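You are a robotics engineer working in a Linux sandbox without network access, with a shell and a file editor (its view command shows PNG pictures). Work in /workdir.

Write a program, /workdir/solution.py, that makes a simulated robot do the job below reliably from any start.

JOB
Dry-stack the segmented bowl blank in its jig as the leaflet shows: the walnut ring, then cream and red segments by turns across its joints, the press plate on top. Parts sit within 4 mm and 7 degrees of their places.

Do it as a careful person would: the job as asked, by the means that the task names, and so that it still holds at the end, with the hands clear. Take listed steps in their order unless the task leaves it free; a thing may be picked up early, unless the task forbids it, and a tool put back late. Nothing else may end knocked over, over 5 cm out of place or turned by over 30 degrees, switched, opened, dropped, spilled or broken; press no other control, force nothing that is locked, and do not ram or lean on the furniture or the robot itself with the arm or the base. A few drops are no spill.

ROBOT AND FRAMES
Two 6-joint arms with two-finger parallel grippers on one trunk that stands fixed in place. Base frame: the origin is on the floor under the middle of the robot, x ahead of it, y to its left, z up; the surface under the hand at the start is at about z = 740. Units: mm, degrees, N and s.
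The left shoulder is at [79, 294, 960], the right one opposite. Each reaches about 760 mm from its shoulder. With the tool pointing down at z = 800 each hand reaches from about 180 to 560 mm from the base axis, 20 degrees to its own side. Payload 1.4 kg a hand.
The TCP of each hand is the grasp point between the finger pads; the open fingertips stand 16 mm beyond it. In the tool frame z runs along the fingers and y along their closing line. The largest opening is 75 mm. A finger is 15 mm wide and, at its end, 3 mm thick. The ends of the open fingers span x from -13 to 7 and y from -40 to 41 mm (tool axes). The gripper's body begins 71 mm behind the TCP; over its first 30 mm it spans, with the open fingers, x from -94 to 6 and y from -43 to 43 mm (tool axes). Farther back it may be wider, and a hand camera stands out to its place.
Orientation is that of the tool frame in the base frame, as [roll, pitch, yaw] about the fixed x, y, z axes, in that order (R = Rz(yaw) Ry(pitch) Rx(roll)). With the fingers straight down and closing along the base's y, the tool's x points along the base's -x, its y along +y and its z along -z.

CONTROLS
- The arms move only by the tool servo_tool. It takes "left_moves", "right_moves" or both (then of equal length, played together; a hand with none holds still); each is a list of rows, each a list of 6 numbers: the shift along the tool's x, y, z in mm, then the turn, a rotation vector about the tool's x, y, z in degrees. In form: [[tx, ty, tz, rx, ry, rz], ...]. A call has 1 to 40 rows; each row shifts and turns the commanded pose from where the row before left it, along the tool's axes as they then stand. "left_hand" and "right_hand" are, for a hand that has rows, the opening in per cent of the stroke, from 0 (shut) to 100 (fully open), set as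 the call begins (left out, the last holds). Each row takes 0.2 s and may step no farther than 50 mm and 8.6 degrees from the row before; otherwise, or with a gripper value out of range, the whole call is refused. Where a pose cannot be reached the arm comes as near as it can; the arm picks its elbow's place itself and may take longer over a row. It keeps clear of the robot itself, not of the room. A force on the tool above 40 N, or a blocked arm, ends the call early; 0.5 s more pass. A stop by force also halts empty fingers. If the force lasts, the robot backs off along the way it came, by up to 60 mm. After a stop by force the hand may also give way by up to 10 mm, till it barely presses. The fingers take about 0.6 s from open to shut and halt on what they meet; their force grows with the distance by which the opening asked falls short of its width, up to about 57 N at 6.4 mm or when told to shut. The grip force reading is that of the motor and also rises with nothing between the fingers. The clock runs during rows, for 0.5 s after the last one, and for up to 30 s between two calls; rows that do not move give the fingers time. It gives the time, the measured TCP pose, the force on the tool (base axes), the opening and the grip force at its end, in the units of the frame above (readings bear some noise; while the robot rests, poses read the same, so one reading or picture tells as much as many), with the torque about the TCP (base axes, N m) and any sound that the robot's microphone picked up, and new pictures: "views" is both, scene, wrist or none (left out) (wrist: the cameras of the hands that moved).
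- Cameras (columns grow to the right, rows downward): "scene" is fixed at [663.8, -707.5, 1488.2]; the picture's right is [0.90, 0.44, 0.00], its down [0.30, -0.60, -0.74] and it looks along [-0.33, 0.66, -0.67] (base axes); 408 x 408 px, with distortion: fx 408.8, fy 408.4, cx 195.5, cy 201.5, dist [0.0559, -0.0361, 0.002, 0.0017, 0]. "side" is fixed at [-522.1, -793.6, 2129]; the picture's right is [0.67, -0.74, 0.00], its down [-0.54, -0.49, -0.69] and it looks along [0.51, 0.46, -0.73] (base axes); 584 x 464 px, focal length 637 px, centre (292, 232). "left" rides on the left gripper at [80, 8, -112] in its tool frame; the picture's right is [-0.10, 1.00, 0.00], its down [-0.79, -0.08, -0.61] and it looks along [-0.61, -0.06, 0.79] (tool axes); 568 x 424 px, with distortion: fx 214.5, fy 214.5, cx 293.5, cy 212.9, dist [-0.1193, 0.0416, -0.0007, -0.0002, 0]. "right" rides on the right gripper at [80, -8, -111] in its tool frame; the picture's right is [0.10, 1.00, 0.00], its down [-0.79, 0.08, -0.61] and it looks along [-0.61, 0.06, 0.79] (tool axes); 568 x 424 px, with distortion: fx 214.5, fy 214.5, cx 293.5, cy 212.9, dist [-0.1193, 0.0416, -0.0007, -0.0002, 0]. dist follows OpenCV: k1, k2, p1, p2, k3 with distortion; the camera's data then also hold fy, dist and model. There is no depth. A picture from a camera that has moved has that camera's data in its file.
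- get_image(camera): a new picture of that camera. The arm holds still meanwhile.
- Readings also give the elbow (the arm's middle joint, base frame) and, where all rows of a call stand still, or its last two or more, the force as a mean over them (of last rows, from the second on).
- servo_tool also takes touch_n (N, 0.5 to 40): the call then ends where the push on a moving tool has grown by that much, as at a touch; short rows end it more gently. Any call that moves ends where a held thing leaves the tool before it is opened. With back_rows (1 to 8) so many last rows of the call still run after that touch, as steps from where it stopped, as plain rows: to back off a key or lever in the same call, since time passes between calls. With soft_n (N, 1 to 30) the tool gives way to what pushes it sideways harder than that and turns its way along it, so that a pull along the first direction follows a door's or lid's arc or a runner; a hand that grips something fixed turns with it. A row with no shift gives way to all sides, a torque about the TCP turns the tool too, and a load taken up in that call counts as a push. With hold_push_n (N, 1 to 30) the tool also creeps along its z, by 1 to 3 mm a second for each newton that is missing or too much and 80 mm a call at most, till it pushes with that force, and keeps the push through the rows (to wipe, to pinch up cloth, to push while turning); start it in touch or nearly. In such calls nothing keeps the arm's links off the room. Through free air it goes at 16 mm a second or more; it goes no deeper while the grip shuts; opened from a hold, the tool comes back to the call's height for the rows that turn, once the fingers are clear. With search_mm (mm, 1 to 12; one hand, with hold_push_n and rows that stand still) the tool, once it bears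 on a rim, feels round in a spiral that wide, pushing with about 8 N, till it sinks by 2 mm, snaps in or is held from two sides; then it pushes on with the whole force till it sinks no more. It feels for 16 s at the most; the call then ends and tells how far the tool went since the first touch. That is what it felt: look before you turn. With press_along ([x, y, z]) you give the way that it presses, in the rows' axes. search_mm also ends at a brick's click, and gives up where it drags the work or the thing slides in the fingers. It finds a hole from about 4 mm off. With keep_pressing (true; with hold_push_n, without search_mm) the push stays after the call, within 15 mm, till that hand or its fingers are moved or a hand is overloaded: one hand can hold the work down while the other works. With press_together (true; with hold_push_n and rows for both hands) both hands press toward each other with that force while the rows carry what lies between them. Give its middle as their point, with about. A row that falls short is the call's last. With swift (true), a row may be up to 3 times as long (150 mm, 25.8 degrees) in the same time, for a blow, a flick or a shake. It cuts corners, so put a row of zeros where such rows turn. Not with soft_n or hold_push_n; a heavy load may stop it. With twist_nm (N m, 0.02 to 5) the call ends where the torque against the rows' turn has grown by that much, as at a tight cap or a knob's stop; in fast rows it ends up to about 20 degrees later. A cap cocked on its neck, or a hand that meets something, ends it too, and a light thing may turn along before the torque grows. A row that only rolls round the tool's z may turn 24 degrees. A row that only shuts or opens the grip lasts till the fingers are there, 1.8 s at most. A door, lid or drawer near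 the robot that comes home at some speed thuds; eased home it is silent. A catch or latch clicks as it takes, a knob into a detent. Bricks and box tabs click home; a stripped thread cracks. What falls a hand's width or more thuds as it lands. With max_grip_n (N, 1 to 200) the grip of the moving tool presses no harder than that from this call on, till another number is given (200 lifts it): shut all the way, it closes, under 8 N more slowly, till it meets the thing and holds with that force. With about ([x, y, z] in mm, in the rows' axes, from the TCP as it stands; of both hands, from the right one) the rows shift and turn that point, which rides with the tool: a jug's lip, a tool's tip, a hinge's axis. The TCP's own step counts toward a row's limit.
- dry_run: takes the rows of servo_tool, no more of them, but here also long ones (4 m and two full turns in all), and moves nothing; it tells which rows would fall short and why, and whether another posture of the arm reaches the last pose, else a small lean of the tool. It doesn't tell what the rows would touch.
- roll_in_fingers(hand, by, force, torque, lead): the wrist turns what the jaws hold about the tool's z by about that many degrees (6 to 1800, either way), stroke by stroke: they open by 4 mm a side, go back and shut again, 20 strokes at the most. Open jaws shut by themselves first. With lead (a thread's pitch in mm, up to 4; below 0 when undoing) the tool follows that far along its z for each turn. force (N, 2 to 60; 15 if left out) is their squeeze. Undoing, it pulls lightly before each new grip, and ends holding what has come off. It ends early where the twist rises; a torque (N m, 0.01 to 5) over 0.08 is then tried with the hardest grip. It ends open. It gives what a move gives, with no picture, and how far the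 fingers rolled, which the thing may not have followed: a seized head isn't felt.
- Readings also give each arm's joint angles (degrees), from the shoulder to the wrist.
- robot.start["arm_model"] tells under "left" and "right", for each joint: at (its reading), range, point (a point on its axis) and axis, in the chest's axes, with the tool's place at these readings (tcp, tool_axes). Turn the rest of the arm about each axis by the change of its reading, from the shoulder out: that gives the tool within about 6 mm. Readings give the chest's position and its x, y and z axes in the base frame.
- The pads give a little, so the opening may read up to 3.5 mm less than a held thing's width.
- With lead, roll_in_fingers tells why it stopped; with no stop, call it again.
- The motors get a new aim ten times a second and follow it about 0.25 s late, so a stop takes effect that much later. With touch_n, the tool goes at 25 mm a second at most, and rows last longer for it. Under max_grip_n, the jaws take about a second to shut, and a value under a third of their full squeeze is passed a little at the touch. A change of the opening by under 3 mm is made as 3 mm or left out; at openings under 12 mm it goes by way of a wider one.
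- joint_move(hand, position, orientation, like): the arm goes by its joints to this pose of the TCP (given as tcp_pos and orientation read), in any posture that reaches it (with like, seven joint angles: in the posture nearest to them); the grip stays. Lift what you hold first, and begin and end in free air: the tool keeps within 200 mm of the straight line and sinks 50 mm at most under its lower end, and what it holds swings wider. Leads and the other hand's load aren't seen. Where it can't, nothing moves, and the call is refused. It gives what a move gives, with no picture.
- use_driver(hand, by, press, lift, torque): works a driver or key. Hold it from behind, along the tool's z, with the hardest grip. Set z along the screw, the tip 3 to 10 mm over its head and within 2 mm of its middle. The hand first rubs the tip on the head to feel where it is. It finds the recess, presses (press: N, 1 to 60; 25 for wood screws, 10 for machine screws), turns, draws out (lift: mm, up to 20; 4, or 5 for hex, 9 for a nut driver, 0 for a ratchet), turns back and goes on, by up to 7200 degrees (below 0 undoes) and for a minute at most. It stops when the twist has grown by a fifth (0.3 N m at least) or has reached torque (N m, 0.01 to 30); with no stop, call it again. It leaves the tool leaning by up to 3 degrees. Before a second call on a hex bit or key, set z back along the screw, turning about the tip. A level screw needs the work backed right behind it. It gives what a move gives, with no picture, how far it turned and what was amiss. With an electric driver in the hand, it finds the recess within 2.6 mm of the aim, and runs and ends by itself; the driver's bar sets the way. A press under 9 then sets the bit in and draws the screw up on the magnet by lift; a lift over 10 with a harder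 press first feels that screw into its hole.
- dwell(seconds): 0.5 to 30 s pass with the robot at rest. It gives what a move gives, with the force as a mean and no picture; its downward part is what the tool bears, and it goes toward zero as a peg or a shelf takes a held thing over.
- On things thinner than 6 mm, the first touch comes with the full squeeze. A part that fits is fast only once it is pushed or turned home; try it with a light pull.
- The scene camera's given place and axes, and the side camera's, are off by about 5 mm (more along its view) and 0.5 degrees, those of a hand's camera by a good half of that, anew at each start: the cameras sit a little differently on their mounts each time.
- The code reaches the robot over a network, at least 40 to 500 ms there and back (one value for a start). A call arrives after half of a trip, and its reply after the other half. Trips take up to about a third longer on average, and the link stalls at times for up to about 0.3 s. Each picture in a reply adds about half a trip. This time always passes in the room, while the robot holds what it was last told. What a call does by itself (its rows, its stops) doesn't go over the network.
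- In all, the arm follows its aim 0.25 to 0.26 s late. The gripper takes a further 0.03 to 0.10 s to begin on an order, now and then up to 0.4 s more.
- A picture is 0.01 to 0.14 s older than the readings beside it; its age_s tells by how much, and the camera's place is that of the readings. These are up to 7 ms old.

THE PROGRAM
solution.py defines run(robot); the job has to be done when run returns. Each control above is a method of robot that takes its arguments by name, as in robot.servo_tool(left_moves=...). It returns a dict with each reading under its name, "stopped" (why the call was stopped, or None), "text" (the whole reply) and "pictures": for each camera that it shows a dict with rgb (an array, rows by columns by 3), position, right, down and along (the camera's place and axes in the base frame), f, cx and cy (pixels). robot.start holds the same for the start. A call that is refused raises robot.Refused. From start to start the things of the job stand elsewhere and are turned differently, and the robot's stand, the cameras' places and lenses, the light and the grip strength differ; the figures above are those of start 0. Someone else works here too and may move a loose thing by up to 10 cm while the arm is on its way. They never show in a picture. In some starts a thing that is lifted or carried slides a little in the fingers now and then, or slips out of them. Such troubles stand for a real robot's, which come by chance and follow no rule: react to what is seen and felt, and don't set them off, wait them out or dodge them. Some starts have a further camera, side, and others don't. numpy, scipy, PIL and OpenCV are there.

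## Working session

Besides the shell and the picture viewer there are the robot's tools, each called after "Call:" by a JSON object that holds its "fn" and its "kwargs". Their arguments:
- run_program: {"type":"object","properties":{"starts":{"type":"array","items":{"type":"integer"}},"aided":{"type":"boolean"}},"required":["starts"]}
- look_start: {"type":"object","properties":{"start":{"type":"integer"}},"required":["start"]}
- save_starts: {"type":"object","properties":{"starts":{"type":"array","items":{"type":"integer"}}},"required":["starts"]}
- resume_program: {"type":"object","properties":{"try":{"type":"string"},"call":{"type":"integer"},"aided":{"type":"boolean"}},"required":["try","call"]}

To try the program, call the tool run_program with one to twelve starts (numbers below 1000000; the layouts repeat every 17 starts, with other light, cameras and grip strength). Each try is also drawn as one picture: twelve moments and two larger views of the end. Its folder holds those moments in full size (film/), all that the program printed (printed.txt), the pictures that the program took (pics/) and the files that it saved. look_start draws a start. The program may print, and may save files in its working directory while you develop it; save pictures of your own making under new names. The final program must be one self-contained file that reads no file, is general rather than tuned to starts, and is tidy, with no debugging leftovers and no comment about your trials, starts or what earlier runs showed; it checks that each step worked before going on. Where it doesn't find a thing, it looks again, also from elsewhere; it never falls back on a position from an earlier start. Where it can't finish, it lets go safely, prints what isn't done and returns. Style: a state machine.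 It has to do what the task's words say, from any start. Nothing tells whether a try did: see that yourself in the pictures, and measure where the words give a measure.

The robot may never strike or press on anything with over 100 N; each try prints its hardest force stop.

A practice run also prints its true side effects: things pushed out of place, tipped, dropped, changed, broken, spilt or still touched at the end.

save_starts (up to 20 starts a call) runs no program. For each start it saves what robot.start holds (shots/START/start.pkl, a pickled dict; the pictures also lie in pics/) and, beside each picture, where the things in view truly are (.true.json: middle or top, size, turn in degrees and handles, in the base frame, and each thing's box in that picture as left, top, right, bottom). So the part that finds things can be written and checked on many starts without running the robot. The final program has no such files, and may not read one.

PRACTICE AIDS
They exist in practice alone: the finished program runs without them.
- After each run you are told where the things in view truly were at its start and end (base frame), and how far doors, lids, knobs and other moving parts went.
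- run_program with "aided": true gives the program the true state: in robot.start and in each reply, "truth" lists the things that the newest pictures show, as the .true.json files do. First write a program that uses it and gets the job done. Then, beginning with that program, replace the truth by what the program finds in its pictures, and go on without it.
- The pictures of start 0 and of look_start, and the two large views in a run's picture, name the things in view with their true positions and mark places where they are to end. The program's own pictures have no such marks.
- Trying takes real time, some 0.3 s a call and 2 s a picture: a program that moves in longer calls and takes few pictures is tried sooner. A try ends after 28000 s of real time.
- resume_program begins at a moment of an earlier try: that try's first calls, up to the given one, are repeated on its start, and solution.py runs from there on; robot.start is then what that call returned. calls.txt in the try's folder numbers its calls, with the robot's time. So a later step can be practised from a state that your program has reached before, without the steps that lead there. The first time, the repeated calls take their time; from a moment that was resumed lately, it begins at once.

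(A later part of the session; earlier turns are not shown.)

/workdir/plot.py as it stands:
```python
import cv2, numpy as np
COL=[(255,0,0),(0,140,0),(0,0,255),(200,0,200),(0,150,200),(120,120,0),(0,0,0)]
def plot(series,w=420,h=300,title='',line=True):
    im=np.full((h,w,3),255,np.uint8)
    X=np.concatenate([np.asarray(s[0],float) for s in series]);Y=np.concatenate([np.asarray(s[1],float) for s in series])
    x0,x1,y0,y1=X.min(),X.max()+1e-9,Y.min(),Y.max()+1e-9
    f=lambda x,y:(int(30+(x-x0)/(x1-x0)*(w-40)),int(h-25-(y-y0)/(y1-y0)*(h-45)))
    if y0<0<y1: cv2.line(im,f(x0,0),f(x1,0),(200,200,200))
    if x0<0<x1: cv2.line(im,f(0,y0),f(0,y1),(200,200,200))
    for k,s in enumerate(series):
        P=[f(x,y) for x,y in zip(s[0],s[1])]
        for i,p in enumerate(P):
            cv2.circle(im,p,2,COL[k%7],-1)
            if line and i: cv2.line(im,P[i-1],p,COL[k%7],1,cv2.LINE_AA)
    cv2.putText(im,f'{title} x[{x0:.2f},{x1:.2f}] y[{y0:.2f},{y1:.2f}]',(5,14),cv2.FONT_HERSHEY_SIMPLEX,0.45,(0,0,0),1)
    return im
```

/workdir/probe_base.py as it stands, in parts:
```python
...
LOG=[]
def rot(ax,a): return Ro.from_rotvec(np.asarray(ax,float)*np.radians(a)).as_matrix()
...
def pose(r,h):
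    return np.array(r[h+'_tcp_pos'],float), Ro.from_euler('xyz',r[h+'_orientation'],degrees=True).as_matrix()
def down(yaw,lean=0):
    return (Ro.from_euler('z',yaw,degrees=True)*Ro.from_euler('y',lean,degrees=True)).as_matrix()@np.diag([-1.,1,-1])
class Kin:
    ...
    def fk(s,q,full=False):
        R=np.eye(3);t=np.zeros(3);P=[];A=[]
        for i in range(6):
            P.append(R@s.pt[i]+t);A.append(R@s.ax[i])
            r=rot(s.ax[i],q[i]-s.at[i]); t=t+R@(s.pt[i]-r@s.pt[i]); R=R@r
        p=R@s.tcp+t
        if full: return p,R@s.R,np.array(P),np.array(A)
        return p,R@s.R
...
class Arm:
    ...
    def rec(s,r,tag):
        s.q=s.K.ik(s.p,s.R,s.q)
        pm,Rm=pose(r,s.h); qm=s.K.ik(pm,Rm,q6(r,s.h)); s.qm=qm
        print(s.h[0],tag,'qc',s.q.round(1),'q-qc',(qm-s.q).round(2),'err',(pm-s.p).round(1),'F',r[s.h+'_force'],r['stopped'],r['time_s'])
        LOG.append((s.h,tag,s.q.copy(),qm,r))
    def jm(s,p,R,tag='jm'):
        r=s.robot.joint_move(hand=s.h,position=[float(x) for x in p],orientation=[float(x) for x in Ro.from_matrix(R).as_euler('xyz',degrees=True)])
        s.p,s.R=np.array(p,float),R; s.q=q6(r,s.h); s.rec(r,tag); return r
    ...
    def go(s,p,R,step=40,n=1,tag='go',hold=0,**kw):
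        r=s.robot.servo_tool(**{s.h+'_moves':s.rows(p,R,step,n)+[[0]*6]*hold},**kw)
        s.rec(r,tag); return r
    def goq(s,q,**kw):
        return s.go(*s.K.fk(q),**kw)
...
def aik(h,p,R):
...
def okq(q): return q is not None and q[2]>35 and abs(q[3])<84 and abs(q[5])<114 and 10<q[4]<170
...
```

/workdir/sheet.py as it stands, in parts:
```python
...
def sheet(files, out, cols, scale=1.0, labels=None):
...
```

Call:
{"fn": "run_program", "kwargs": {"starts": [1,12,6], "aided": true}}

```text
start 1: the program ran to its end; ended at 246 s after 55 calls; force stops 0; side effects: none; picture: runs/004_start1/film.png
truly, at the start (base frame, mm): ring jig middle [401.0, 99.0, 779.0], turned 15.0 degrees; walnut segment middle [210.0, 308.0, 752.0], turned -108.0 degrees; walnut segment middle [266.0, 390.0, 758.0], turned -78.0 degrees; walnut segment middle [278.0, 513.0, 758.0], turned -176.0 degrees; walnut segment middle [341.0, 298.0, 758.0], turned -93.0 degrees; walnut segment middle [339.0, 388.0, 758.0], turned -86.0 degrees; walnut segment middle [373.0, 481.0, 758.0], turned 91.0 degrees; walnut segment middle [396.0, 327.0, 758.0], turned -67.0 degrees; walnut segment middle [459.0, 338.0, 758.0], turned -44.0 degrees; maple segment middle [295.0, -139.0, 758.0], turned 96.0 degrees; padauk segment middle [256.0, -215.0, 758.0], turned 27.0 degrees; maple segment middle [359.0, -106.0, 758.0], turned -84.0 degrees; padauk segment middle [354.0, -182.0, 758.0], turned 127.0 degrees; maple segment middle [423.0, -106.0, 758.0], turned -96.0 degrees; padauk segment middle [428.0, -182.0, 758.0], turned 36.0 degrees; maple segment middle [500.0, -68.0, 758.0], turned -92.0 degrees
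truly, at the end (base frame, mm): ring jig middle [401.0, 99.0, 779.0], turned 15.0 degrees; walnut segment middle [210.0, 308.0, 752.0], turned -108.0 degrees; walnut segment middle [266.0, 390.0, 758.0], turned -78.0 degrees; walnut segment middle [278.0, 513.0, 758.0], turned -176.0 degrees; walnut segment middle [341.0, 298.0, 758.0], turned -93.0 degrees; walnut segment middle [339.0, 388.0, 758.0], turned -86.0 degrees; walnut segment middle [373.0, 481.0, 758.0], turned 91.0 degrees; walnut segment middle [396.0, 327.0, 758.0], turned -67.0 degrees; walnut segment middle [459.0, 338.0, 758.0], turned -44.0 degrees; maple segment middle [295.0, -139.0, 758.0], turned 96.0 degrees; padauk segment middle [256.0, -215.0, 758.0], turned 27.0 degrees; maple segment middle [359.0, -106.0, 758.0], turned -84.0 degrees; padauk segment middle [354.0, -182.0, 758.0], turned 127.0 degrees; maple segment middle [423.0, -106.0, 758.0], turned -96.0 degrees; padauk segment middle [428.0, -182.0, 758.0], turned 36.0 degrees; maple segment middle [500.0, -68.0, 758.0], turned -92.0 degrees

start 12: the program ran to its end; ended at 233 s after 49 calls; force stops 0; side effects: none; picture: runs/004_start12/film.png
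truly, at the start (base frame, mm): ring jig middle [315.0, 97.0, 779.0], turned 41.0 degrees; walnut segment middle [220.0, 329.0, 758.0], turned -95.0 degrees; walnut segment middle [234.0, 397.0, 758.0], turned -153.0 degrees; walnut segment middle [223.0, 478.0, 758.0], turned 40.0 degrees; walnut segment middle [280.0, 323.0, 758.0], turned -100.0 degrees; walnut segment middle [289.0, 412.0, 758.0], turned -93.0 degrees; walnut segment middle [298.0, 502.0, 758.0], turned -99.0 degrees; walnut segment middle [344.0, 316.0, 758.0], turned -92.0 degrees; walnut segment middle [414.0, 347.0, 758.0], turned -87.0 degrees; maple segment middle [232.0, -193.0, 758.0], turned 3.0 degrees; padauk segment middle [236.0, -273.0, 758.0], turned 163.0 degrees; maple segment middle [307.0, -110.0, 758.0], turned -82.0 degrees; padauk segment middle [311.0, -214.0, 758.0], turned -88.0 degrees; maple segment middle [371.0, -107.0, 758.0], turned -94.0 degrees; padauk segment middle [375.0, -211.0, 758.0], turned -87.0 degrees; maple segment middle [456.0, -91.0, 758.0], turned -114.0 degrees
truly, at the end (base frame, mm): ring jig middle [315.0, 97.0, 779.0], turned 41.0 degrees; walnut segment middle [220.0, 329.0, 758.0], turned -95.0 degrees; walnut segment middle [234.0, 397.0, 758.0], turned -153.0 degrees; walnut segment middle [223.0, 478.0, 758.0], turned 40.0 degrees; walnut segment middle [280.0, 323.0, 758.0], turned -100.0 degrees; walnut segment middle [289.0, 412.0, 758.0], turned -93.0 degrees; walnut segment middle [298.0, 502.0, 758.0], turned -99.0 degrees; walnut segment middle [344.0, 316.0, 758.0], turned -92.0 degrees; walnut segment middle [414.0, 347.0, 758.0], turned -87.0 degrees; maple segment middle [232.0, -193.0, 758.0], turned 3.0 degrees; padauk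 segment middle [236.0, -273.0, 758.0], turned 163.0 degrees; maple segment middle [307.0, -110.0, 758.0], turned -82.0 degrees; padauk segment middle [311.0, -214.0, 758.0], turned -88.0 degrees; maple segment middle [371.0, -107.0, 758.0], turned -94.0 degrees; padauk segment middle [375.0, -211.0, 758.0], turned -87.0 degrees; maple segment middle [456.0, -91.0, 758.0], turned -114.0 degrees

start 6: the program ran to its end; ended at 235 s after 52 calls; force stops 0; side effects: none; picture: runs/004_start6/film.png
truly, at the start (base frame, mm): ring jig middle [347.0, 110.0, 779.0], turned -156.0 degrees; walnut segment middle [216.0, 355.0, 758.0], turned -94.0 degrees; walnut segment middle [223.0, 445.0, 758.0], turned -100.0 degrees; walnut segment middle [230.0, 535.0, 758.0], turned -93.0 degrees; walnut segment middle [276.0, 350.0, 758.0], turned -99.0 degrees; walnut segment middle [283.0, 440.0, 758.0], turned -92.0 degrees; walnut segment middle [290.0, 530.0, 758.0], turned -98.0 degrees; walnut segment middle [351.0, 369.0, 758.0], turned 151.0 degrees; walnut segment middle [405.0, 340.0, 758.0], turned -97.0 degrees; maple segment middle [234.0, -129.0, 758.0], turned -9.0 degrees; padauk segment middle [217.0, -246.0, 758.0], turned 157.0 degrees; maple segment middle [309.0, -106.0, 758.0], turned -84.0 degrees; padauk segment middle [309.0, -210.0, 758.0], turned -90.0 degrees; maple segment middle [373.0, -106.0, 758.0], turned -96.0 degrees; padauk segment middle [397.0, -212.0, 758.0], turned 24.0 degrees; maple segment middle [437.0, -106.0, 758.0], turned -95.0 degrees
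truly, at the end (base frame, mm): ring jig middle [347.0, 110.0, 779.0], turned -156.0 degrees; walnut segment middle [216.0, 355.0, 758.0], turned -94.0 degrees; walnut segment middle [223.0, 445.0, 758.0], turned -100.0 degrees; walnut segment middle [230.0, 535.0, 758.0], turned -93.0 degrees; walnut segment middle [276.0, 350.0, 758.0], turned -99.0 degrees; walnut segment middle [283.0, 440.0, 758.0], turned -92.0 degrees; walnut segment middle [290.0, 530.0, 758.0], turned -98.0 degrees; walnut segment middle [351.0, 369.0, 758.0], turned 151.0 degrees; walnut segment middle [405.0, 340.0, 758.0], turned -97.0 degrees; maple segment middle [234.0, -129.0, 758.0], turned -9.0 degrees; padauk segment middle [217.0, -246.0, 758.0], turned 157.0 degrees; maple segment middle [309.0, -106.0, 758.0], turned -84.0 degrees; padauk segment middle [309.0, -210.0, 758.0], turned -90.0 degrees; maple segment middle [373.0, -106.0, 758.0], turned -96.0 degrees; padauk segment middle [397.0, -212.0, 758.0], turned 24.0 degrees; maple segment middle [437.0, -106.0, 758.0], turned -95.0 degrees
```

```bash
cd /workdir; cat > vis0.py <<'E'
import numpy as np, cv2, pickle
from scipy.spatial.transform import Rotation as Ro
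from scipy.ndimage import map_coordinates
from scipy.optimize import least_squares
from probe_base import *
class Cam:
    def __init__(s,pic):
        s.rgb=pic['rgb']; s.p=np.array(pic['position'],float); s.R=Ro.from_matrix(np.array([pic['right'],pic['down'],pic['along']]).T).as_matrix()
        s.fx=pic['f']; s.fy=pic.get('fy',pic['f']); s.cx=pic['cx']; s.cy=pic['cy']; s.d=np.array(pic.get('dist',np.zeros(5)),float)
    def proj(s,X,p=None,R=None):
        p=s.p if p is None else p; R=s.R if R is None else R
        c=(np.asarray(X)-p)@R; x=c[...,0]/c[...,2]; y=c[...,1]/c[...,2]; r=x*x+y*y; k1,k2,p1,p2,k3=s.d
        g=1+r*(k1+r*(k2+r*k3))
        return np.stack([s.cx+s.fx*(x*g+2*p1*x*y+p2*(r+2*x*x)),s.cy+s.fy*(y*g+p1*(r+2*y*y)+2*p2*x*y)],-1)
def octa(ap,z,yaw,n=8,m=0.12):
    P=[];T=[];N=[]
    for k in range(8):
        a=np.radians(yaw+45*k); nn=np.array([np.cos(a),np.sin(a),0]); t=np.array([-nn[1],nn[0],0])
        for u in np.linspace(-1+2*m,1-2*m,n):
            P.append(nn*ap+t*u*ap*np.tan(np.pi/8)+[0,0,z]);T.append(t);N.append(nn)
    return np.array(P),np.array(T),np.array(N)
def circ(r,z,n=72):
    a=np.arange(n)*2*np.pi/n; N=np.c_[np.cos(a),np.sin(a),0*a]
    return N*r+[0,0,z],np.c_[-N[:,1],N[:,0],0*a],N
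def draw(im,uv,s,col=(0,255,0)):
    for u in uv:
        if np.all(np.abs(u)<3000): cv2.circle(im,(int(((u[0]+.5)*s-.5)*16),int(((u[1]+.5)*s-.5)*16)),20,col,-1,cv2.LINE_AA,4)
E
python3 -c "
from vis0 import *; from sheet import *
L=pickle.load(open('runs/004_start1/log.pkl','rb'))
ims=[]
for l in L:
    r=l[4]
    if not r['pictures']: continue
    c=Cam(r['pictures'][l[0]]); im=c.rgb[...,::-1].copy()
    J=np.array([401,99,0])
    draw(im,c.proj(circ(85,758)[0]+J),1); draw(im,c.proj(octa(60,763,15)[0]+J),1,(255,0,0))
    ims.append(im)
print(len(ims))
sheet(ims[::4][:12],'v/a.png',4,0.75)
"
```

```text
44
```

View /workdir/v/a.png

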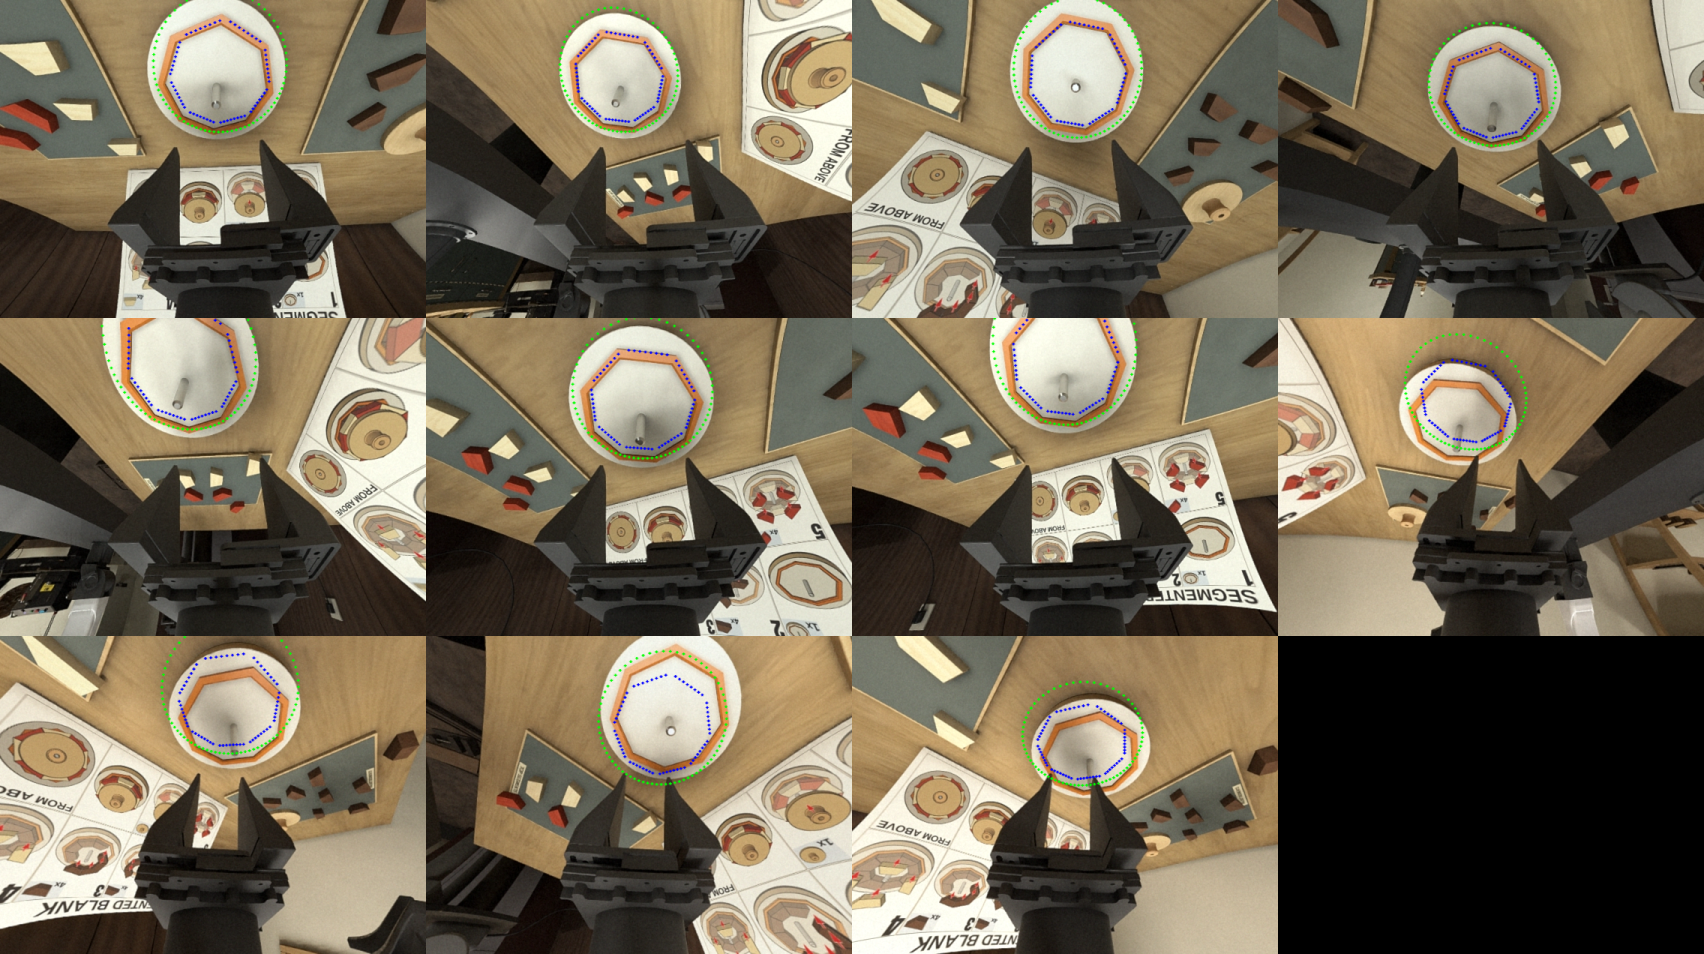

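```bash
cd /workdir; cat > jig0.py <<'E'
from vis0 import *; from sheet import *
import sys
def model(g,cpos):
    ai,ao,h=g[:3]
    out=[]
    P,T,N=circ(85,0); out.append((P,T,N,-1))
    for ap,sg in((ao,1),(ai,-1)):
        P,T,N=octa(ap,0,0); vis=np.sum((cpos-P)*N,1)*sg>0
        P[:,2]=np.where(vis,0,h); out.append((P,T,N*sg,1))
    return np.vstack([o[0] for o in out]),np.vstack([o[1] for o in out]),np.vstack([o[2] for o in out]),np.concatenate([np.full(len(o[0]),o[3]) for o in out])
def measure(c,ch,p,R,g,rad):
    P,T,N,pol=model(g,p)
    u=c.proj(P,p,R); t=c.proj(P+T*.1,p,R)-u; t/=np.linalg.norm(t,axis=1)[:,None]; n=np.c_[-t[:,1],t[:,0]]
    n*=np.sign(np.sum(n*(c.proj(P+N*.1,p,R)-u),1))[:,None]
    s=np.arange(-rad-1,rad+1.01,.25)
    pr=0
    for k in(-1,0,1):
        X=u[:,None]+s[None,:,None]*n[:,None]+k*t[:,None]; pr=pr+map_coordinates(ch,[X[...,1],X[...,0]],order=3,prefilter=False,mode='nearest')/3
    d=(pr[:,8:]-pr[:,:-8])*pol[:,None]; ss=s[4:-4]
    i=np.argmax(d,1).clip(1,len(ss)-2); k=np.arange(len(i))
    a,b,cc=d[k,i-1],d[k,i],d[k,i+1]; off=ss[i]+.25*np.clip(.5*(a-cc)/(a-2*b+cc-1e-9),-1,1)
    ok=(b>25)&(u[:,0]>3)&(u[:,0]<564)&(u[:,1]>3)&(u[:,1]<420)
    return u+off[:,None]*n,n,ok
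def res(c,p,R,g,m):
    P=model(g,p)[0]; return np.sum((c.proj(P,p,R)-m[0])*m[1],1)[m[2]]
def upd(p,R,x): return p+x[:3],Ro.from_rotvec(x[3:]/200).as_matrix()@R
def fit(c,p,R,g):
    from scipy.ndimage import spline_filter
    ch=spline_filter(c.rgb[...,2].astype(float))
    rgb=c.rgb.astype(float); m=((rgb[...,0]-rgb[...,2])/(rgb[...,0]+1)>.5)&(rgb[...,1]/(rgb[...,0]+1)<.68)&(rgb[...,1]/(rgb[...,0]+1)>.35)&(rgb[...,0]>90)
    mb=cv2.GaussianBlur(m.astype(np.float32),(0,0),2)
    P=octa((g[0]+g[1])/2,g[2],0)[0]; best=(-1,)
    for rx in np.arange(-9,9.1,.75):
        for ry in np.arange(-9,9.1,.75):
            R2=R@Ro.from_rotvec([rx,ry,0],degrees=True).as_matrix(); u=c.proj(P,p,R2)
            sc=map_coordinates(mb,[u[:,1],u[:,0]],order=1).mean()
            if sc>best[0]: best=(sc,R2)
    R=best[1]
    for rad in(8,6,4,3,2,2):
        me=measure(c,ch,p,R,g,rad)
        x=least_squares(lambda x:np.r_[res(c,*upd(p,R,x),g,me),x*.02],np.zeros(6),loss='soft_l1',f_scale=.3).x
        p,R=upd(p,R,x)
    return p,R,me
if __name__=='__main__':
  for run in sys.argv[1:]:
    L=pickle.load(open(f'runs/{run}/log.pkl','rb'))
    jt=[t for l in L for t in l[4]['truth'] if t['name']=='ring jig'][0]
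    J=np.array([*jt['centre'][:2],758]); RJ=rot([0,0,1],jt['yaw'])
    g=np.array([60,66.,5]); F=[]
    for l in L:
        r=l[4]
        if not r['pictures']: continue
        c=Cam(r['pictures'][l[0]]); F.append([l,c,RJ.T@(c.p-J),RJ.T@c.R,None])
    for it in range(2):
        for f in F: f[2:]=fit(f[1],f[2],f[3],g)
        G=[f for f in F if np.median(np.abs(res(f[1],f[2],f[3],g,f[4])))<.8]
        from scipy.linalg import block_diag
        sp=np.hstack([np.ones((sum(f[4][2].sum() for f in G),3)),block_diag(*[np.ones((f[4][2].sum(),6)) for f in G])])
        o=least_squares(lambda x:np.concatenate([res(f[1],*upd(f[2],f[3],x[3+6*i:9+6*i]),g+x[:3],f[4]) for i,f in enumerate(G)]),np.zeros(3+6*len(G)),loss='soft_l1',f_scale=.2,jac_sparsity=sp,max_nfev=15)
        g=g+o.x[:3]; print(g,len(G),np.median(np.abs(o.fun)))
    out=[]
    for f in F:
        f[2:]=fit(f[1],f[2],f[3],g); l,c,p,R,me=f
        p=RJ@p+J; R=RJ@R; e=np.median(np.abs(res(c,f[2],f[3],g,me)))
        out.append((l,p,R,e,me[2].sum()))
    pickle.dump((out,J,RJ),open(f'runs/{run}/cams.pkl','wb'))
E
time python3 jig0.py 004_start1 004_start12 004_start6
```

```text
[59.16 67.05  5.13] 26 0.08725920064417214
[59.09 67.16  5.03] 44 0.07966780851310061
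[59.15 67.11  5.18] 24 0.08297141120537378
[59.07 67.2   5.08] 44 0.07197104793093834
[59.14 67.03  4.96] 29 0.09423408674587602
[59.08 67.13  4.9 ] 44 0.08604142940939205
real	1m54.034s
user	1m53.793s
sys	0m0.326s
```

```bash
cd /workdir; cat > hid0.py <<'E'
from vis0 import *
import sys
def gtau(K,q):
    p,R,P,A=K.fk(q,True)
    ms=[(1.47,1,(P[1]+P[2])/2),(0.98,2,(P[2]+P[3])/2),(0.47,3,(P[3]+P[5])/2),(0.4,4,P[5]),(0.75,5,p+R@[-35,0,-95])]
    return np.array([sum(A[j]@np.cross((c-P[j])/1000,[0,0,-9.81*m]) for m,k,c in ms if k>=j) for j in range(6)])
for run in sys.argv[1:]:
    out,J,RJ=pickle.load(open(f'runs/{run}/cams.pkl','rb'))
    st=pickle.load(open(f'shots/{run.split("start")[1]}/start.pkl','rb'))
    for h in('left','right'):
        K=Kin(st,h); D=[o for o in out if o[0][0]==h and o[3]<.2]
        rows=[]
        for l,p,R,e,n in D:
            c=Cam(l[4]['pictures'][h]); pm,Rm=pose(l[4],h)
            rows.append((l[3],l[2],Rm.T@(c.p-pm),Rm.T@c.R,p,R,gtau(K,l[3])))
        cp=np.mean([r[2] for r in rows],0); cR=Ro.from_matrix([r[3] for r in rows]).mean().as_matrix()
        def f(x,mode):
            E=[]
            for q,qc,_,_,p,R,tau in rows:
                dq=x[:6].copy()
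                if mode>0: dq+=x[13:19]*tau
                if mode>1: dq+=x[19:25]*np.tanh(tau/np.array([1,.1,.1,.03,.03,.01]))
                if mode>2: dq+=x[25:31]*np.sign(qc-q)
                pt,Rt=K.fk(q+dq)
                pc=pt+Rt@(cp+x[6:9]); Rc=Rt@Ro.from_rotvec(x[9:12],degrees=True).as_matrix()@cR
                # error at the TCP
                dR=R@Rc.T; pT=p+[0,0,x[12]]+dR@(pt-pc)
                E.append(np.r_[pT-pt,4*Ro.from_matrix(dR).as_rotvec(degrees=True)])
            return np.array(E)
        W=np.r_[[.1]*6,[.2]*3,[2]*3,.2,[.1]*18]
        print(run,h,len(rows),'cam',cp,'raw mean',f(np.zeros(31),0).mean(0),'sd',f(np.zeros(31),0).std(0))
        for mode in range(4):
            x=least_squares(lambda x:np.r_[f(x,mode).ravel(),x*W],np.zeros(31)).x
            print(' m',mode,'rms',f(x,mode).std(0),'off',x[:6],'he',x[6:12],'dz',x[12].round(1))
            if mode>1: print('      flex',x[13:19],'play',x[19:25],'dir',x[25:31])
E
time python3 hid0.py 004_start1 004_start12 004_start6
```

```text
004_start1 left 26 cam [  79.93    7.9  -112.13] raw mean [ -1.02   3.8  -13.5   -0.23   3.67   0.49] sd [1.34 1.67 0.86 1.02 0.81 0.96]
 m 0 rms [0.8  1.21 0.62 0.49 0.56 0.86] off [-0.56  0.28  0.13  0.25 -0.43 -0.39] he [ 1.86  0.66  4.93  0.14  0.28 -0.01] dz 5.4
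 m 1 rms [0.81 1.19 0.48 0.42 0.39 0.86] off [-0.55  1.05  0.54  0.06 -0.42 -0.38] he [ 2.11  0.73  6.74  0.14  0.2  -0.01] dz 2.7
 m 2 rms [0.82 1.2  0.49 0.42 0.39 0.84] off [-0.55  0.54  0.29  0.05 -0.42 -0.37] he [ 2.11  0.72  6.75  0.15  0.2  -0.01] dz 2.5
      flex [ 0.   -0.07 -0.07  0.29  0.49 -0.01] play [0.   0.54 0.29 0.03 0.04 0.29] dir [0. 0. 0. 0. 0. 0.]
 m 3 rms [0.67 0.78 0.3  0.36 0.41 0.48] off [-0.53  0.36 -0.45 -0.28 -0.41 -0.37] he [ 1.29  0.86  4.79  0.13  0.18 -0.02] dz 3.0
      flex [-0.   -0.03  0.27  0.04  0.54 -0.01] play [-0.    0.36 -0.45  0.04  0.03 -0.13] dir [-0.16 -0.12 -0.04 -0.04 -0.04 -0.03]
004_start1 right 18 cam [  79.57   -7.53 -111.98] raw mean [  2.42 -13.79 -10.53 -11.03   9.15 -16.25] sd [1.47 3.03 2.08 3.42 2.83 0.84]
 m 0 rms [1.12 1.35 1.17 0.63 0.45 0.62] off [-1.16  2.61 -0.91  1.81  0.98  3.01] he [ 2.69 -0.57 -1.   -0.44  0.11  0.01] dz -7.3
 m 1 rms [1.09 1.22 0.75 0.67 0.45 0.61] off [-1.15  4.41 -3.79  2.13  0.95  3.02] he [ 2.89 -0.63  0.71 -0.41 -0.01  0.02] dz -7.8
 m 2 rms [1.13 1.21 0.74 0.65 0.43 0.57] off [-1.16  2.25 -1.86  2.13  0.96  3.01] he [ 2.91 -0.6   0.74 -0.42 -0.01  0.02] dz -8.0
      flex [-0.   -0.15  0.46  0.13  0.19 -0.  ] play [-0.    2.25 -1.86 -0.08  0.04  0.37] dir [0. 0. 0. 0. 0. 0.]
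 m 3 rms [0.55 0.94 0.38 0.57 0.43 0.49] off [-1.18  2.28 -1.89  2.16  0.98  3.  ] he [ 2.96 -0.21  0.3  -0.45 -0.05  0.01] dz -7.8
      flex [ 0.   -0.15  0.46  0.14 -0.04 -0.  ] play [-0.    2.28 -1.89 -0.09  0.09  0.21] dir [-0.14 -0.06  0.01 -0.02 -0.05 -0.03]
004_start12 left 26 cam [  79.82    7.87 -112.14] raw mean [ -1.25  -2.54 -10.16  -4.18  -4.14   7.68] sd [2.   1.6  1.13 1.25 1.3  0.83]
 m 0 rms [0.59 0.79 0.49 0.66 0.78 0.79] off [ 0.38 -0.4   3.26 -4.27 -0.02  2.3 ] he [-2.01  0.17  2.25 -0.31 -0.08 -0.01] dz -2.3
 m 1 rms [0.55 0.76 0.45 0.62 0.66 0.79] off [ 0.39 -1.1   3.64 -3.39 -0.    2.31] he [-1.53  0.24  5.21 -0.28 -0.23 -0.01] dz -1.0
 m 2 rms [0.55 0.76 0.45 0.6  0.64 0.8 ] off [ 0.39 -0.55  1.79 -3.38 -0.01  2.3 ] he [-1.54  0.25  5.15 -0.28 -0.22 -0.01] dz -0.9
      flex [ 0.    0.05 -0.17  0.62  1.19 -0.01] play [-0.   -0.55  1.79  0.03  0.03 -0.37] dir [0. 0. 0. 0. 0. 0.]
 m 3 rms [0.43 0.53 0.38 0.53 0.54 0.31] off [ 0.39 -0.43  1.91 -3.87 -0.03  2.29] he [-2.06  0.06  2.8  -0.3  -0.22 -0.01] dz -0.8
      flex [-0.    0.04 -0.16  0.52  0.66 -0.  ] play [-0.   -0.43  1.91  0.    0.04 -0.35] dir [-0.16 -0.12 -0.09 -0.03 -0.12 -0.04]
004_start12 right 18 cam [  80.01   -8.22 -112.22] raw mean [ -5.92  10.33 -11.62   5.15  -9.35  -0.91] sd [1.63 2.13 1.36 1.52 1.71 0.74]
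 m 0 rms [1.09 1.03 1.26 1.3  1.09 0.91] off [ 1.67 -1.25  1.36 -2.53  1.56  1.76] he [ 0.36  0.9   1.47 -0.23  0.01 -0.02] dz 14.2
 m 1 rms [1.17 0.88 1.04 1.29 0.84 0.87] off [ 1.67 -2.81  3.   -1.93  1.58  1.78] he [ 0.74  0.98  3.99 -0.28 -0.09 -0.02] dz 15.7
 m 2 rms [1.15 0.88 1.04 1.26 0.84 0.89] off [ 1.67 -1.42  1.48 -1.91  1.58  1.77] he [ 0.73  0.97  3.89 -0.28 -0.08 -0.02] dz 15.9
      flex [ 0.    0.12 -0.43  1.23  0.83 -0.01] play [-0.   -1.42  1.48  0.02  0.   -0.58] dir [0. 0. 0. 0. 0. 0.]
 m 3 rms [0.69 0.82 0.61 1.14 0.67 0.72] off [ 1.67 -1.78  1.22 -1.3   1.59  1.73] he [ 0.38  0.9   2.16 -0.21 -0.12 -0.01] dz 20.0
      flex [-0.    0.19 -0.44  1.04 -0.02 -0.01] play [-0.   -1.78  1.22  0.02  0.13 -0.2 ] dir [-0.12  0.    0.17  0.04 -0.07 -0.13]
004_start6 left 26 cam [  79.88    7.79 -112.04] raw mean [  3.22   1.69  -6.81  10.    -5.78 -18.51] sd [3.59 2.53 0.81 3.31 2.75 1.52]
 m 0 rms [1.   1.4  0.91 0.79 0.83 0.86] off [ 1.02  0.71 -0.33 -0.16  2.35 -4.02] he [ 1.31  0.8  -2.43 -0.24 -0.01 -0.01] dz 6.7
 m 1 rms [0.92 1.17 0.69 0.51 0.79 0.87] off [ 1.03  2.37  0.19 -1.44  2.37 -4.  ] he [ 1.67  0.67 -0.38 -0.21 -0.01  0.  ] dz -1.3
 m 2 rms [0.94 1.17 0.69 0.5  0.76 0.84] off [ 1.03  1.18  0.12 -1.41  2.36 -4.  ] he [ 1.68  0.7  -0.38 -0.22 -0.02  0.  ] dz -1.2
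      flex [-0.   -0.15  0.04  0.13 -0.45  0.  ] play [ 0.    1.18  0.12  0.06 -0.    0.48] dir [0. 0. 0. 0. 0. 0.]
 m 3 rms [0.54 0.47 0.63 0.45 0.58 0.63] off [ 1.06  0.96 -0.16 -1.27  2.37 -4.03] he [ 1.18  0.76 -2.42 -0.22 -0.05 -0.  ] dz 1.5
      flex [ 0.   -0.1   0.13  0.08 -0.45  0.01] play [-0.    0.96 -0.16  0.04  0.02  0.19] dir [-0.21 -0.06  0.02  0.02 -0.08 -0.1 ]
004_start6 right 18 cam [  80.17   -7.96 -112.16] raw mean [  2.61  -9.48 -14.68  -5.38  11.37   0.95] sd [2.4  1.91 1.6  1.21 1.35 1.65]
 m 0 rms [1.07 1.1  0.83 0.64 0.55 0.8 ] off [-1.56  1.03  0.08  1.41 -1.94 -1.5 ] he [-2.71  0.11  2.85 -0.09  0.38 -0.  ] dz 2.7
 m 1 rms [1.03 1.06 0.74 0.56 0.43 0.83] off [-1.55  1.54  1.41  1.54 -1.86 -1.49] he [-2.26  0.06  5.27 -0.14  0.22 -0.  ] dz 1.7
 m 2 rms [1.04 1.02 0.74 0.57 0.39 0.83] off [-1.55  0.83  0.75  1.29 -1.85 -1.5 ] he [-2.36  0.14  5.08 -0.16  0.21 -0.01] dz 1.1
      flex [ 0.   -0.05 -0.28  0.65  1.01  0.01] play [-0.    0.83  0.75  0.13  0.02  0.14] dir [0. 0. 0. 0. 0. 0.]
 m 3 rms [0.47 0.65 0.59 0.42 0.32 0.57] off [-1.54  0.64  0.26  1.24 -1.86 -1.52] he [-2.42  0.5   3.38 -0.19  0.19 -0.01] dz 2.0
      flex [ 0.   -0.01 -0.11  0.51  0.7   0.  ] play [-0.    0.64  0.26  0.14 -0.05 -0.11] dir [-0.16 -0.04  0.04  0.01 -0.15 -0.08]
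real	0m18.745s
user	0m18.666s
sys	0m0.136s
```

```bash
cd /workdir; cat > truth.py <<'E'
import json,glob
def things(i):
    T={}
    for f in glob.glob(f'shots/{i}/pics/*.true.json'):
        for t in json.load(open(f))['things']: T[(t['name'],tuple(t['centre']))]=t
    return list(T.values())
E
python3 -c "
from probe_base import *; from truth import *
def ok(h,p,R): 
    return all(okq(aik(h,p+[0,0,dz],R)) for dz in(0,30))
for i in range(17):
    J=[t for t in things(i) if t['name']=='ring jig'][0]
    c=np.array(J['centre'][:2])
    out=[]
    for h,r,z in(('left',46,781),('left',53,796),('right',53,796)):
        s=[]
        for a in np.arange(0,360,45):
            p=np.array([*(c+r*np.array([np.cos(np.radians(a)),np.sin(np.radians(a))])),z])
            L=[l for l in range(-45,31,3) for sd in(90,-90) if ok(h,p,down(a+sd,l))]
            s.append('%3d'%min(L,key=abs) if L else '  X')
        out.append(' '.join(s))
    print('%2d'%i,' | '.join(out))
"
```

```text
 0   0   0   0   0   0   0  -3   0 |   0  -3   0   0   0   0  -3   0 | -36   X -33 -18  -6   0  -9 -18
 1   0   0   0   0   0   0   0   0 |   0   0   0   0   0   0   0   0 | -27   X -33 -15  -6   0  -3 -15
 2   0   0   0   0   0   0   0   0 |   0   0   0   0   0   0   0   0 | -33   X -45 -21 -12   0  -9 -18
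 3   0   0   0   0   0   0   0   0 |   0   0   0   0   0   0   0   0 | -21   X  18 -15  -6   0   0 -12
 4   0   0   0   0   0   0   0   0 |   0   0   0   0   0   0   0   0 | -27   X -33 -18  -6   0  -3 -15
 5   0   0   0   0   0   0   0   0 |   0   0   0   0   0   0   0   0 | -39   X -45 -24 -15   0 -15 -21
 6   0   0   0   0   0   0   0   0 |   0   0   0   0   0   0   0   0 | -18   X  18 -12   0   0   0  -6
 7   0   0   0   0   0   0   0   0 |   0   0   0   0   0   0   0   0 |   X   X   X -30 -24   X -24 -30
 8   0   0   0   0   0   0   0   0 |   0   0   0   0   0   0   0   0 | -39   X -45 -24 -15   0 -15 -21
 9   0   0   0   0   0   0   0   0 |   0   0   0   0   0   0   0   0 | -18   X  15 -15  -3   0   0  -9
10 -15  -6   0   0   0  -6 -12   X | -21  -9   0   0   0  -6 -15   X | -21   X -15  -6   0   0   0  -9
11   0   0   0   0   0   0   0   0 |   0   0   0   0   0   0   0   0 | -36   X -45 -24 -12   0 -12 -21
12   0   0   0   0   0   0   0   0 |   0   0   0   0   0   0   0   0 |  -9   3   6  -6   0   0   0   0
13  12 -15  -6   0   0  -9 -18   X |  18 -15  -6   0   0  -9 -21   X |   X   X -33 -21 -12   0 -15 -24
14   0   0   0   0   0   0   0   0 |   0   0   0   0   0   0  -3   0 | -36   X -33 -18  -9   0  -9 -18
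15   0   0   0   0   0   0   0   0 |   0   0   0   0   0   0   0   0 | -12   X  12  -6   0   0   0  -3
16  12 -12   0   0   0  -6 -15   X |  12 -12   0   0   0  -6 -18   X | -36   X -27 -15  -3   0  -6 -18
```

```bash
cd /workdir; cat probe_base.py - > solution.py <<'E'
def run(robot):
    rng=np.random.default_rng(0)
    L=Arm(robot,'left');Rt=Arm(robot,'right')
    Rt.jm([280,-300,980],down(0))
    A=L
    A.jm([400,120,870],down(30,-5)); A.go(A.p,A.R,hold=5)
    q0=A.q.copy(); d=np.array([1,1,-1,1,1,1]); band=np.array([.4,1.2,.85,.6,.6,.6])
    for rep in range(2):
        A.goq(q0-3*d,n=3); 
        for k in range(40): A.goq(q0+d*(band+0.06*k),tag='u%d'%rep)
    A.goq(q0+5*d,n=3)
    for k in range(40): A.goq(q0-d*(band+0.06*k-2.4),tag='d')
    for k in range(6): A.go(A.p,A.R,tag='rest',hold=5)
    # decaying dither
    for rep in range(16):
        q1=q0+rng.uniform(-2,2,6); rows=[]
        n=12 if rep<8 else 24
        for i in range(n):
            rows+=A.rows(*A.K.fk(q1+d*band*(-1)**i*(2.6-2.0*i/n)))
        rows+=A.rows(*A.K.fk(q1))
        r=robot.servo_tool(left_moves=rows); A.rec(r,'dith%d'%n)
    # pulses
    for rep in range(3):
      for amp in np.arange(1.0,2.3,.1):
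        A.goq(A.qm)
        q1=A.qm.copy(); sg=1 if rep!=1 else -1
        rows=A.rows(*A.K.fk(q1+sg*d*band*amp))+A.rows(*A.K.fk(q1))
        r=robot.servo_tool(left_moves=rows); A.rec(r,'pulse%.1f'%(amp*sg))
    # look at each other
    L.jm([330,30,900],down(0)); L.go(L.p,L.R,left_hand=32,hold=3)
    R=rot([0,0,1],75)@down(0,-48)
    for p in([320,-75,905],[330,-85,935]):
        print(aik('right',p,R))
        Rt.jm(p,R); Rt.go(Rt.p,Rt.R,hold=3,views='wrist')
    L.go(L.p,down(-80),hold=3);Rt.go(Rt.p,Rt.R,hold=3,views='wrist')
    pickle.dump(LOG,open('log.pkl','wb'))
    print('\n'*3+' '*3000)
E
```

```text
(no output)
```

Call:
{"fn": "run_program", "kwargs": {"starts": [1]}}

```text
start 1: the program ran to its end; ended at 258 s after 234 calls; force stops 0; side effects: none; picture: runs/005_start1/film.png
truly, at the start (base frame, mm): ring jig middle [401.0, 99.0, 779.0], turned 15.0 degrees; walnut segment middle [210.0, 308.0, 752.0], turned -108.0 degrees; walnut segment middle [266.0, 390.0, 758.0], turned -78.0 degrees; walnut segment middle [278.0, 513.0, 758.0], turned -176.0 degrees; walnut segment middle [341.0, 298.0, 758.0], turned -93.0 degrees; walnut segment middle [339.0, 388.0, 758.0], turned -86.0 degrees; walnut segment middle [373.0, 481.0, 758.0], turned 91.0 degrees; walnut segment middle [396.0, 327.0, 758.0], turned -67.0 degrees; walnut segment middle [459.0, 338.0, 758.0], turned -44.0 degrees; maple segment middle [295.0, -139.0, 758.0], turned 96.0 degrees; padauk segment middle [256.0, -215.0, 758.0], turned 27.0 degrees; maple segment middle [359.0, -106.0, 758.0], turned -84.0 degrees; padauk segment middle [354.0, -182.0, 758.0], turned 127.0 degrees; maple segment middle [423.0, -106.0, 758.0], turned -96.0 degrees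; padauk segment middle [428.0, -182.0, 758.0], turned 36.0 degrees; maple segment middle [500.0, -68.0, 758.0], turned -92.0 degrees
truly, at the end (base frame, mm): ring jig middle [401.0, 99.0, 779.0], turned 15.0 degrees; walnut segment middle [210.0, 308.0, 752.0], turned -108.0 degrees; walnut segment middle [266.0, 390.0, 758.0], turned -78.0 degrees; walnut segment middle [278.0, 513.0, 758.0], turned -176.0 degrees; walnut segment middle [341.0, 298.0, 758.0], turned -93.0 degrees; walnut segment middle [339.0, 388.0, 758.0], turned -86.0 degrees; walnut segment middle [373.0, 481.0, 758.0], turned 91.0 degrees; walnut segment middle [396.0, 327.0, 758.0], turned -67.0 degrees; walnut segment middle [459.0, 338.0, 758.0], turned -44.0 degrees; maple segment middle [295.0, -139.0, 758.0], turned 96.0 degrees; padauk segment middle [256.0, -215.0, 758.0], turned 27.0 degrees; maple segment middle [359.0, -106.0, 758.0], turned -84.0 degrees; padauk segment middle [354.0, -182.0, 758.0], turned 127.0 degrees; maple segment middle [423.0, -106.0, 758.0], turned -96.0 degrees; padauk segment middle [428.0, -182.0, 758.0], turned 36.0 degrees; maple segment middle [500.0, -68.0, 758.0], turned -92.0 degrees
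```

```bash
cd /workdir; python3 -c "
from plot import *; from sheet import *; from probe_base import *
L=pickle.load(open('runs/005_start1/log.pkl','rb'))
ims=[]
for j in range(6):
    S=[]
    for tag in('u0','u1','d'):
        D=[l for l in L if l[1]==tag]
        qc=np.array([l[2][j] for l in D]); qm=np.array([l[3][j] for l in D])
        S.append((qm,qm-qc))
    ims.append(plot(S,title='j%d'%j))
sheet(ims,'v/a.png',3)
for l in L:
    if l[1][:3] in('res','dit','pul'): print(l[1],l[3]-l[2],np.array(l[4]['left_tcp_pos'])-(0 if l[1]=='rest' else Kin(pickle.load(open('shots/1/start.pkl','rb')),'left').fk(l[2])[0]))
K=Kin(pickle.load(open('shots/1/start.pkl','rb')),'left')
X=[];Y=[]
for l in pickle.load(open('runs/003_start1/log.pkl','rb')):
    if l[0]!='left':continue
    p,R,P,A=K.fk(l[3],True); J=np.vstack([np.cross(A,p-P).T/1000,A.T])
    Y.append(J.T@np.r_[l[4]['left_force'],l[4]['left_torque']]); X.append(np.radians(l[3]-l[2]))
X=np.array(X);Y=np.array(Y)
for j in range(6): c=np.polyfit(X[:,j],Y[:,j],1); print(j,c,np.std(Y[:,j]-np.polyval(c,X[:,j])))
import glob
f=sorted(glob.glob('runs/005_start1/pics/*right.png'))[1:]
sheet(f,'v/b.png',3,1.1)
" | awk 'NR<=35 || NR>61'
```

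```text
rest [ 0.37  1.26 -0.4   0.65  0.86  0.42] [397.7 121.9 867.6]
rest [ 0.35  1.25 -0.38  0.64  0.86  0.5 ] [397.7 122.  867.6]
rest [ 0.34  1.22 -0.33  0.6   0.85  0.18] [397.6 122.3 867.6]
rest [ 0.31  1.12 -0.19  0.46  0.79  0.05] [397.5 122.4 867.6]
rest [ 0.3   1.11 -0.19  0.47  0.79  0.03] [397.5 122.5 867.7]
rest [ 0.28  1.1  -0.17  0.47  0.79  0.02] [397.5 122.6 867.7]
dith12 [-0.32  0.22  0.63  0.11 -0.04 -0.61] [-3.02  4.04 -4.27]
dith12 [-0.16  0.08  0.38  0.14  0.17 -0.38] [-2.05  2.79 -1.86]
dith12 [-0.33 -0.33  0.69 -0.04  0.12 -0.64] [-1.82  4.03 -0.82]
dith12 [-0.05 -0.32  0.61  0.06  0.13 -0.36] [-2.65  2.13 -0.53]
dith12 [-0.04  0.31 -0.05  0.41  0.23 -0.4 ] [-1.51  1.9  -1.53]
dith12 [-0.32  0.33 -0.26  0.51  0.32 -0.43] [ 0.15  3.54 -1.06]
dith12 [-0.07 -0.12 -0.13  0.52  0.21 -0.42] [-0.8   1.79  1.42]
dith12 [-0.14  0.66 -0.09  0.2   0.38 -0.48] [-0.46  2.7  -3.9 ]
dith24 [-0.14 -0.03 -0.06  0.35  0.21 -0.57] [-0.58  2.16  0.5 ]
dith24 [-0.08  0.17  0.38  0.13  0.27 -0.32] [-2.14  2.53 -2.68]
dith24 [-0.29 -0.01  0.22  0.14  0.11 -0.51] [-0.72  3.09 -0.9 ]
dith24 [-0.05 -0.46  0.1   0.27  0.16 -0.3 ] [-0.64  1.32  2.55]
dith24 [-0.27 -0.06 -0.11  0.28  0.16 -0.68] [0.3  2.67 0.84]
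dith24 [-0.33  0.13 -0.04  0.49  0.17 -0.58] [-0.8   3.64 -0.58]
dith24 [-0.11 -0.26  0.26  0.3   0.2  -0.41] [-1.69  2.38  0.68]
dith24 [-0.32 -0.35  0.02  0.44 -0.04 -0.6 ] [-0.54  2.77  2.33]
pulse1.0 [-0.1   0.05 -0.09  0.13  0.06  0.01] [0.3 0.8 0.1]
pulse1.1 [ 0.01 -0.02  0.03 -0.01  0.    0.01] [-0.1 -0.   0. ]
pulse1.2 [ 0.01 -0.05  0.05 -0.    0.    0.01] [-0.2 -0.   0.1]
pulse1.3 [ 0.02 -0.01  0.02 -0.    0.    0.02] [-0.1 -0.1  0. ]
pulse1.4 [ 0.01 -0.01  0.04 -0.03  0.    0.01] [-0.1 -0.  -0.1]
pulse1.5 [-0.08  0.04 -0.01  0.11 -0.02  0.03] [-0.2  0.6 -0.2]
pulse1.6 [ 0.02 -0.01 -0.01  0.05  0.14  0.03] [0.  0.3 0.1]
pulse1.7 [ 0.06  0.08 -0.03  0.04  0.06  0.07] [-0.2 -0.2 -0.4]
pulse1.8 [ 0.07  0.15 -0.21  0.22  0.11 -0.01] [-0.1 -0.1 -0.1]
pulse1.9 [-0.01  0.34 -0.33  0.18  0.25  0.02] [ 0.8  0.5 -0.9]
pulse2.0 [-0.08  0.2  -0.12  0.01  0.2  -0.06] [ 0.7  0.9 -0.9]
pulse2.1 [ 0.05  0.15 -0.08  0.1   0.11 -0.03] [-0.2  0.1 -0.6]
pulse2.2 [ 0.06  0.25 -0.2   0.22  0.31 -0.  ] [ 0.   0.6 -0.8]
0 [34.18 -0.01] 0.20832371343704445
1 [-27.93   0.28] 0.3508707626343317
2 [146.5   -0.26] 0.7464593721380881
3 [-107.21    0.1 ] 0.9158110485495892
4 [-9.25 -0.  ] 0.10232697752247238
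5 [19.66  0.  ] 0.0862771256239142
```

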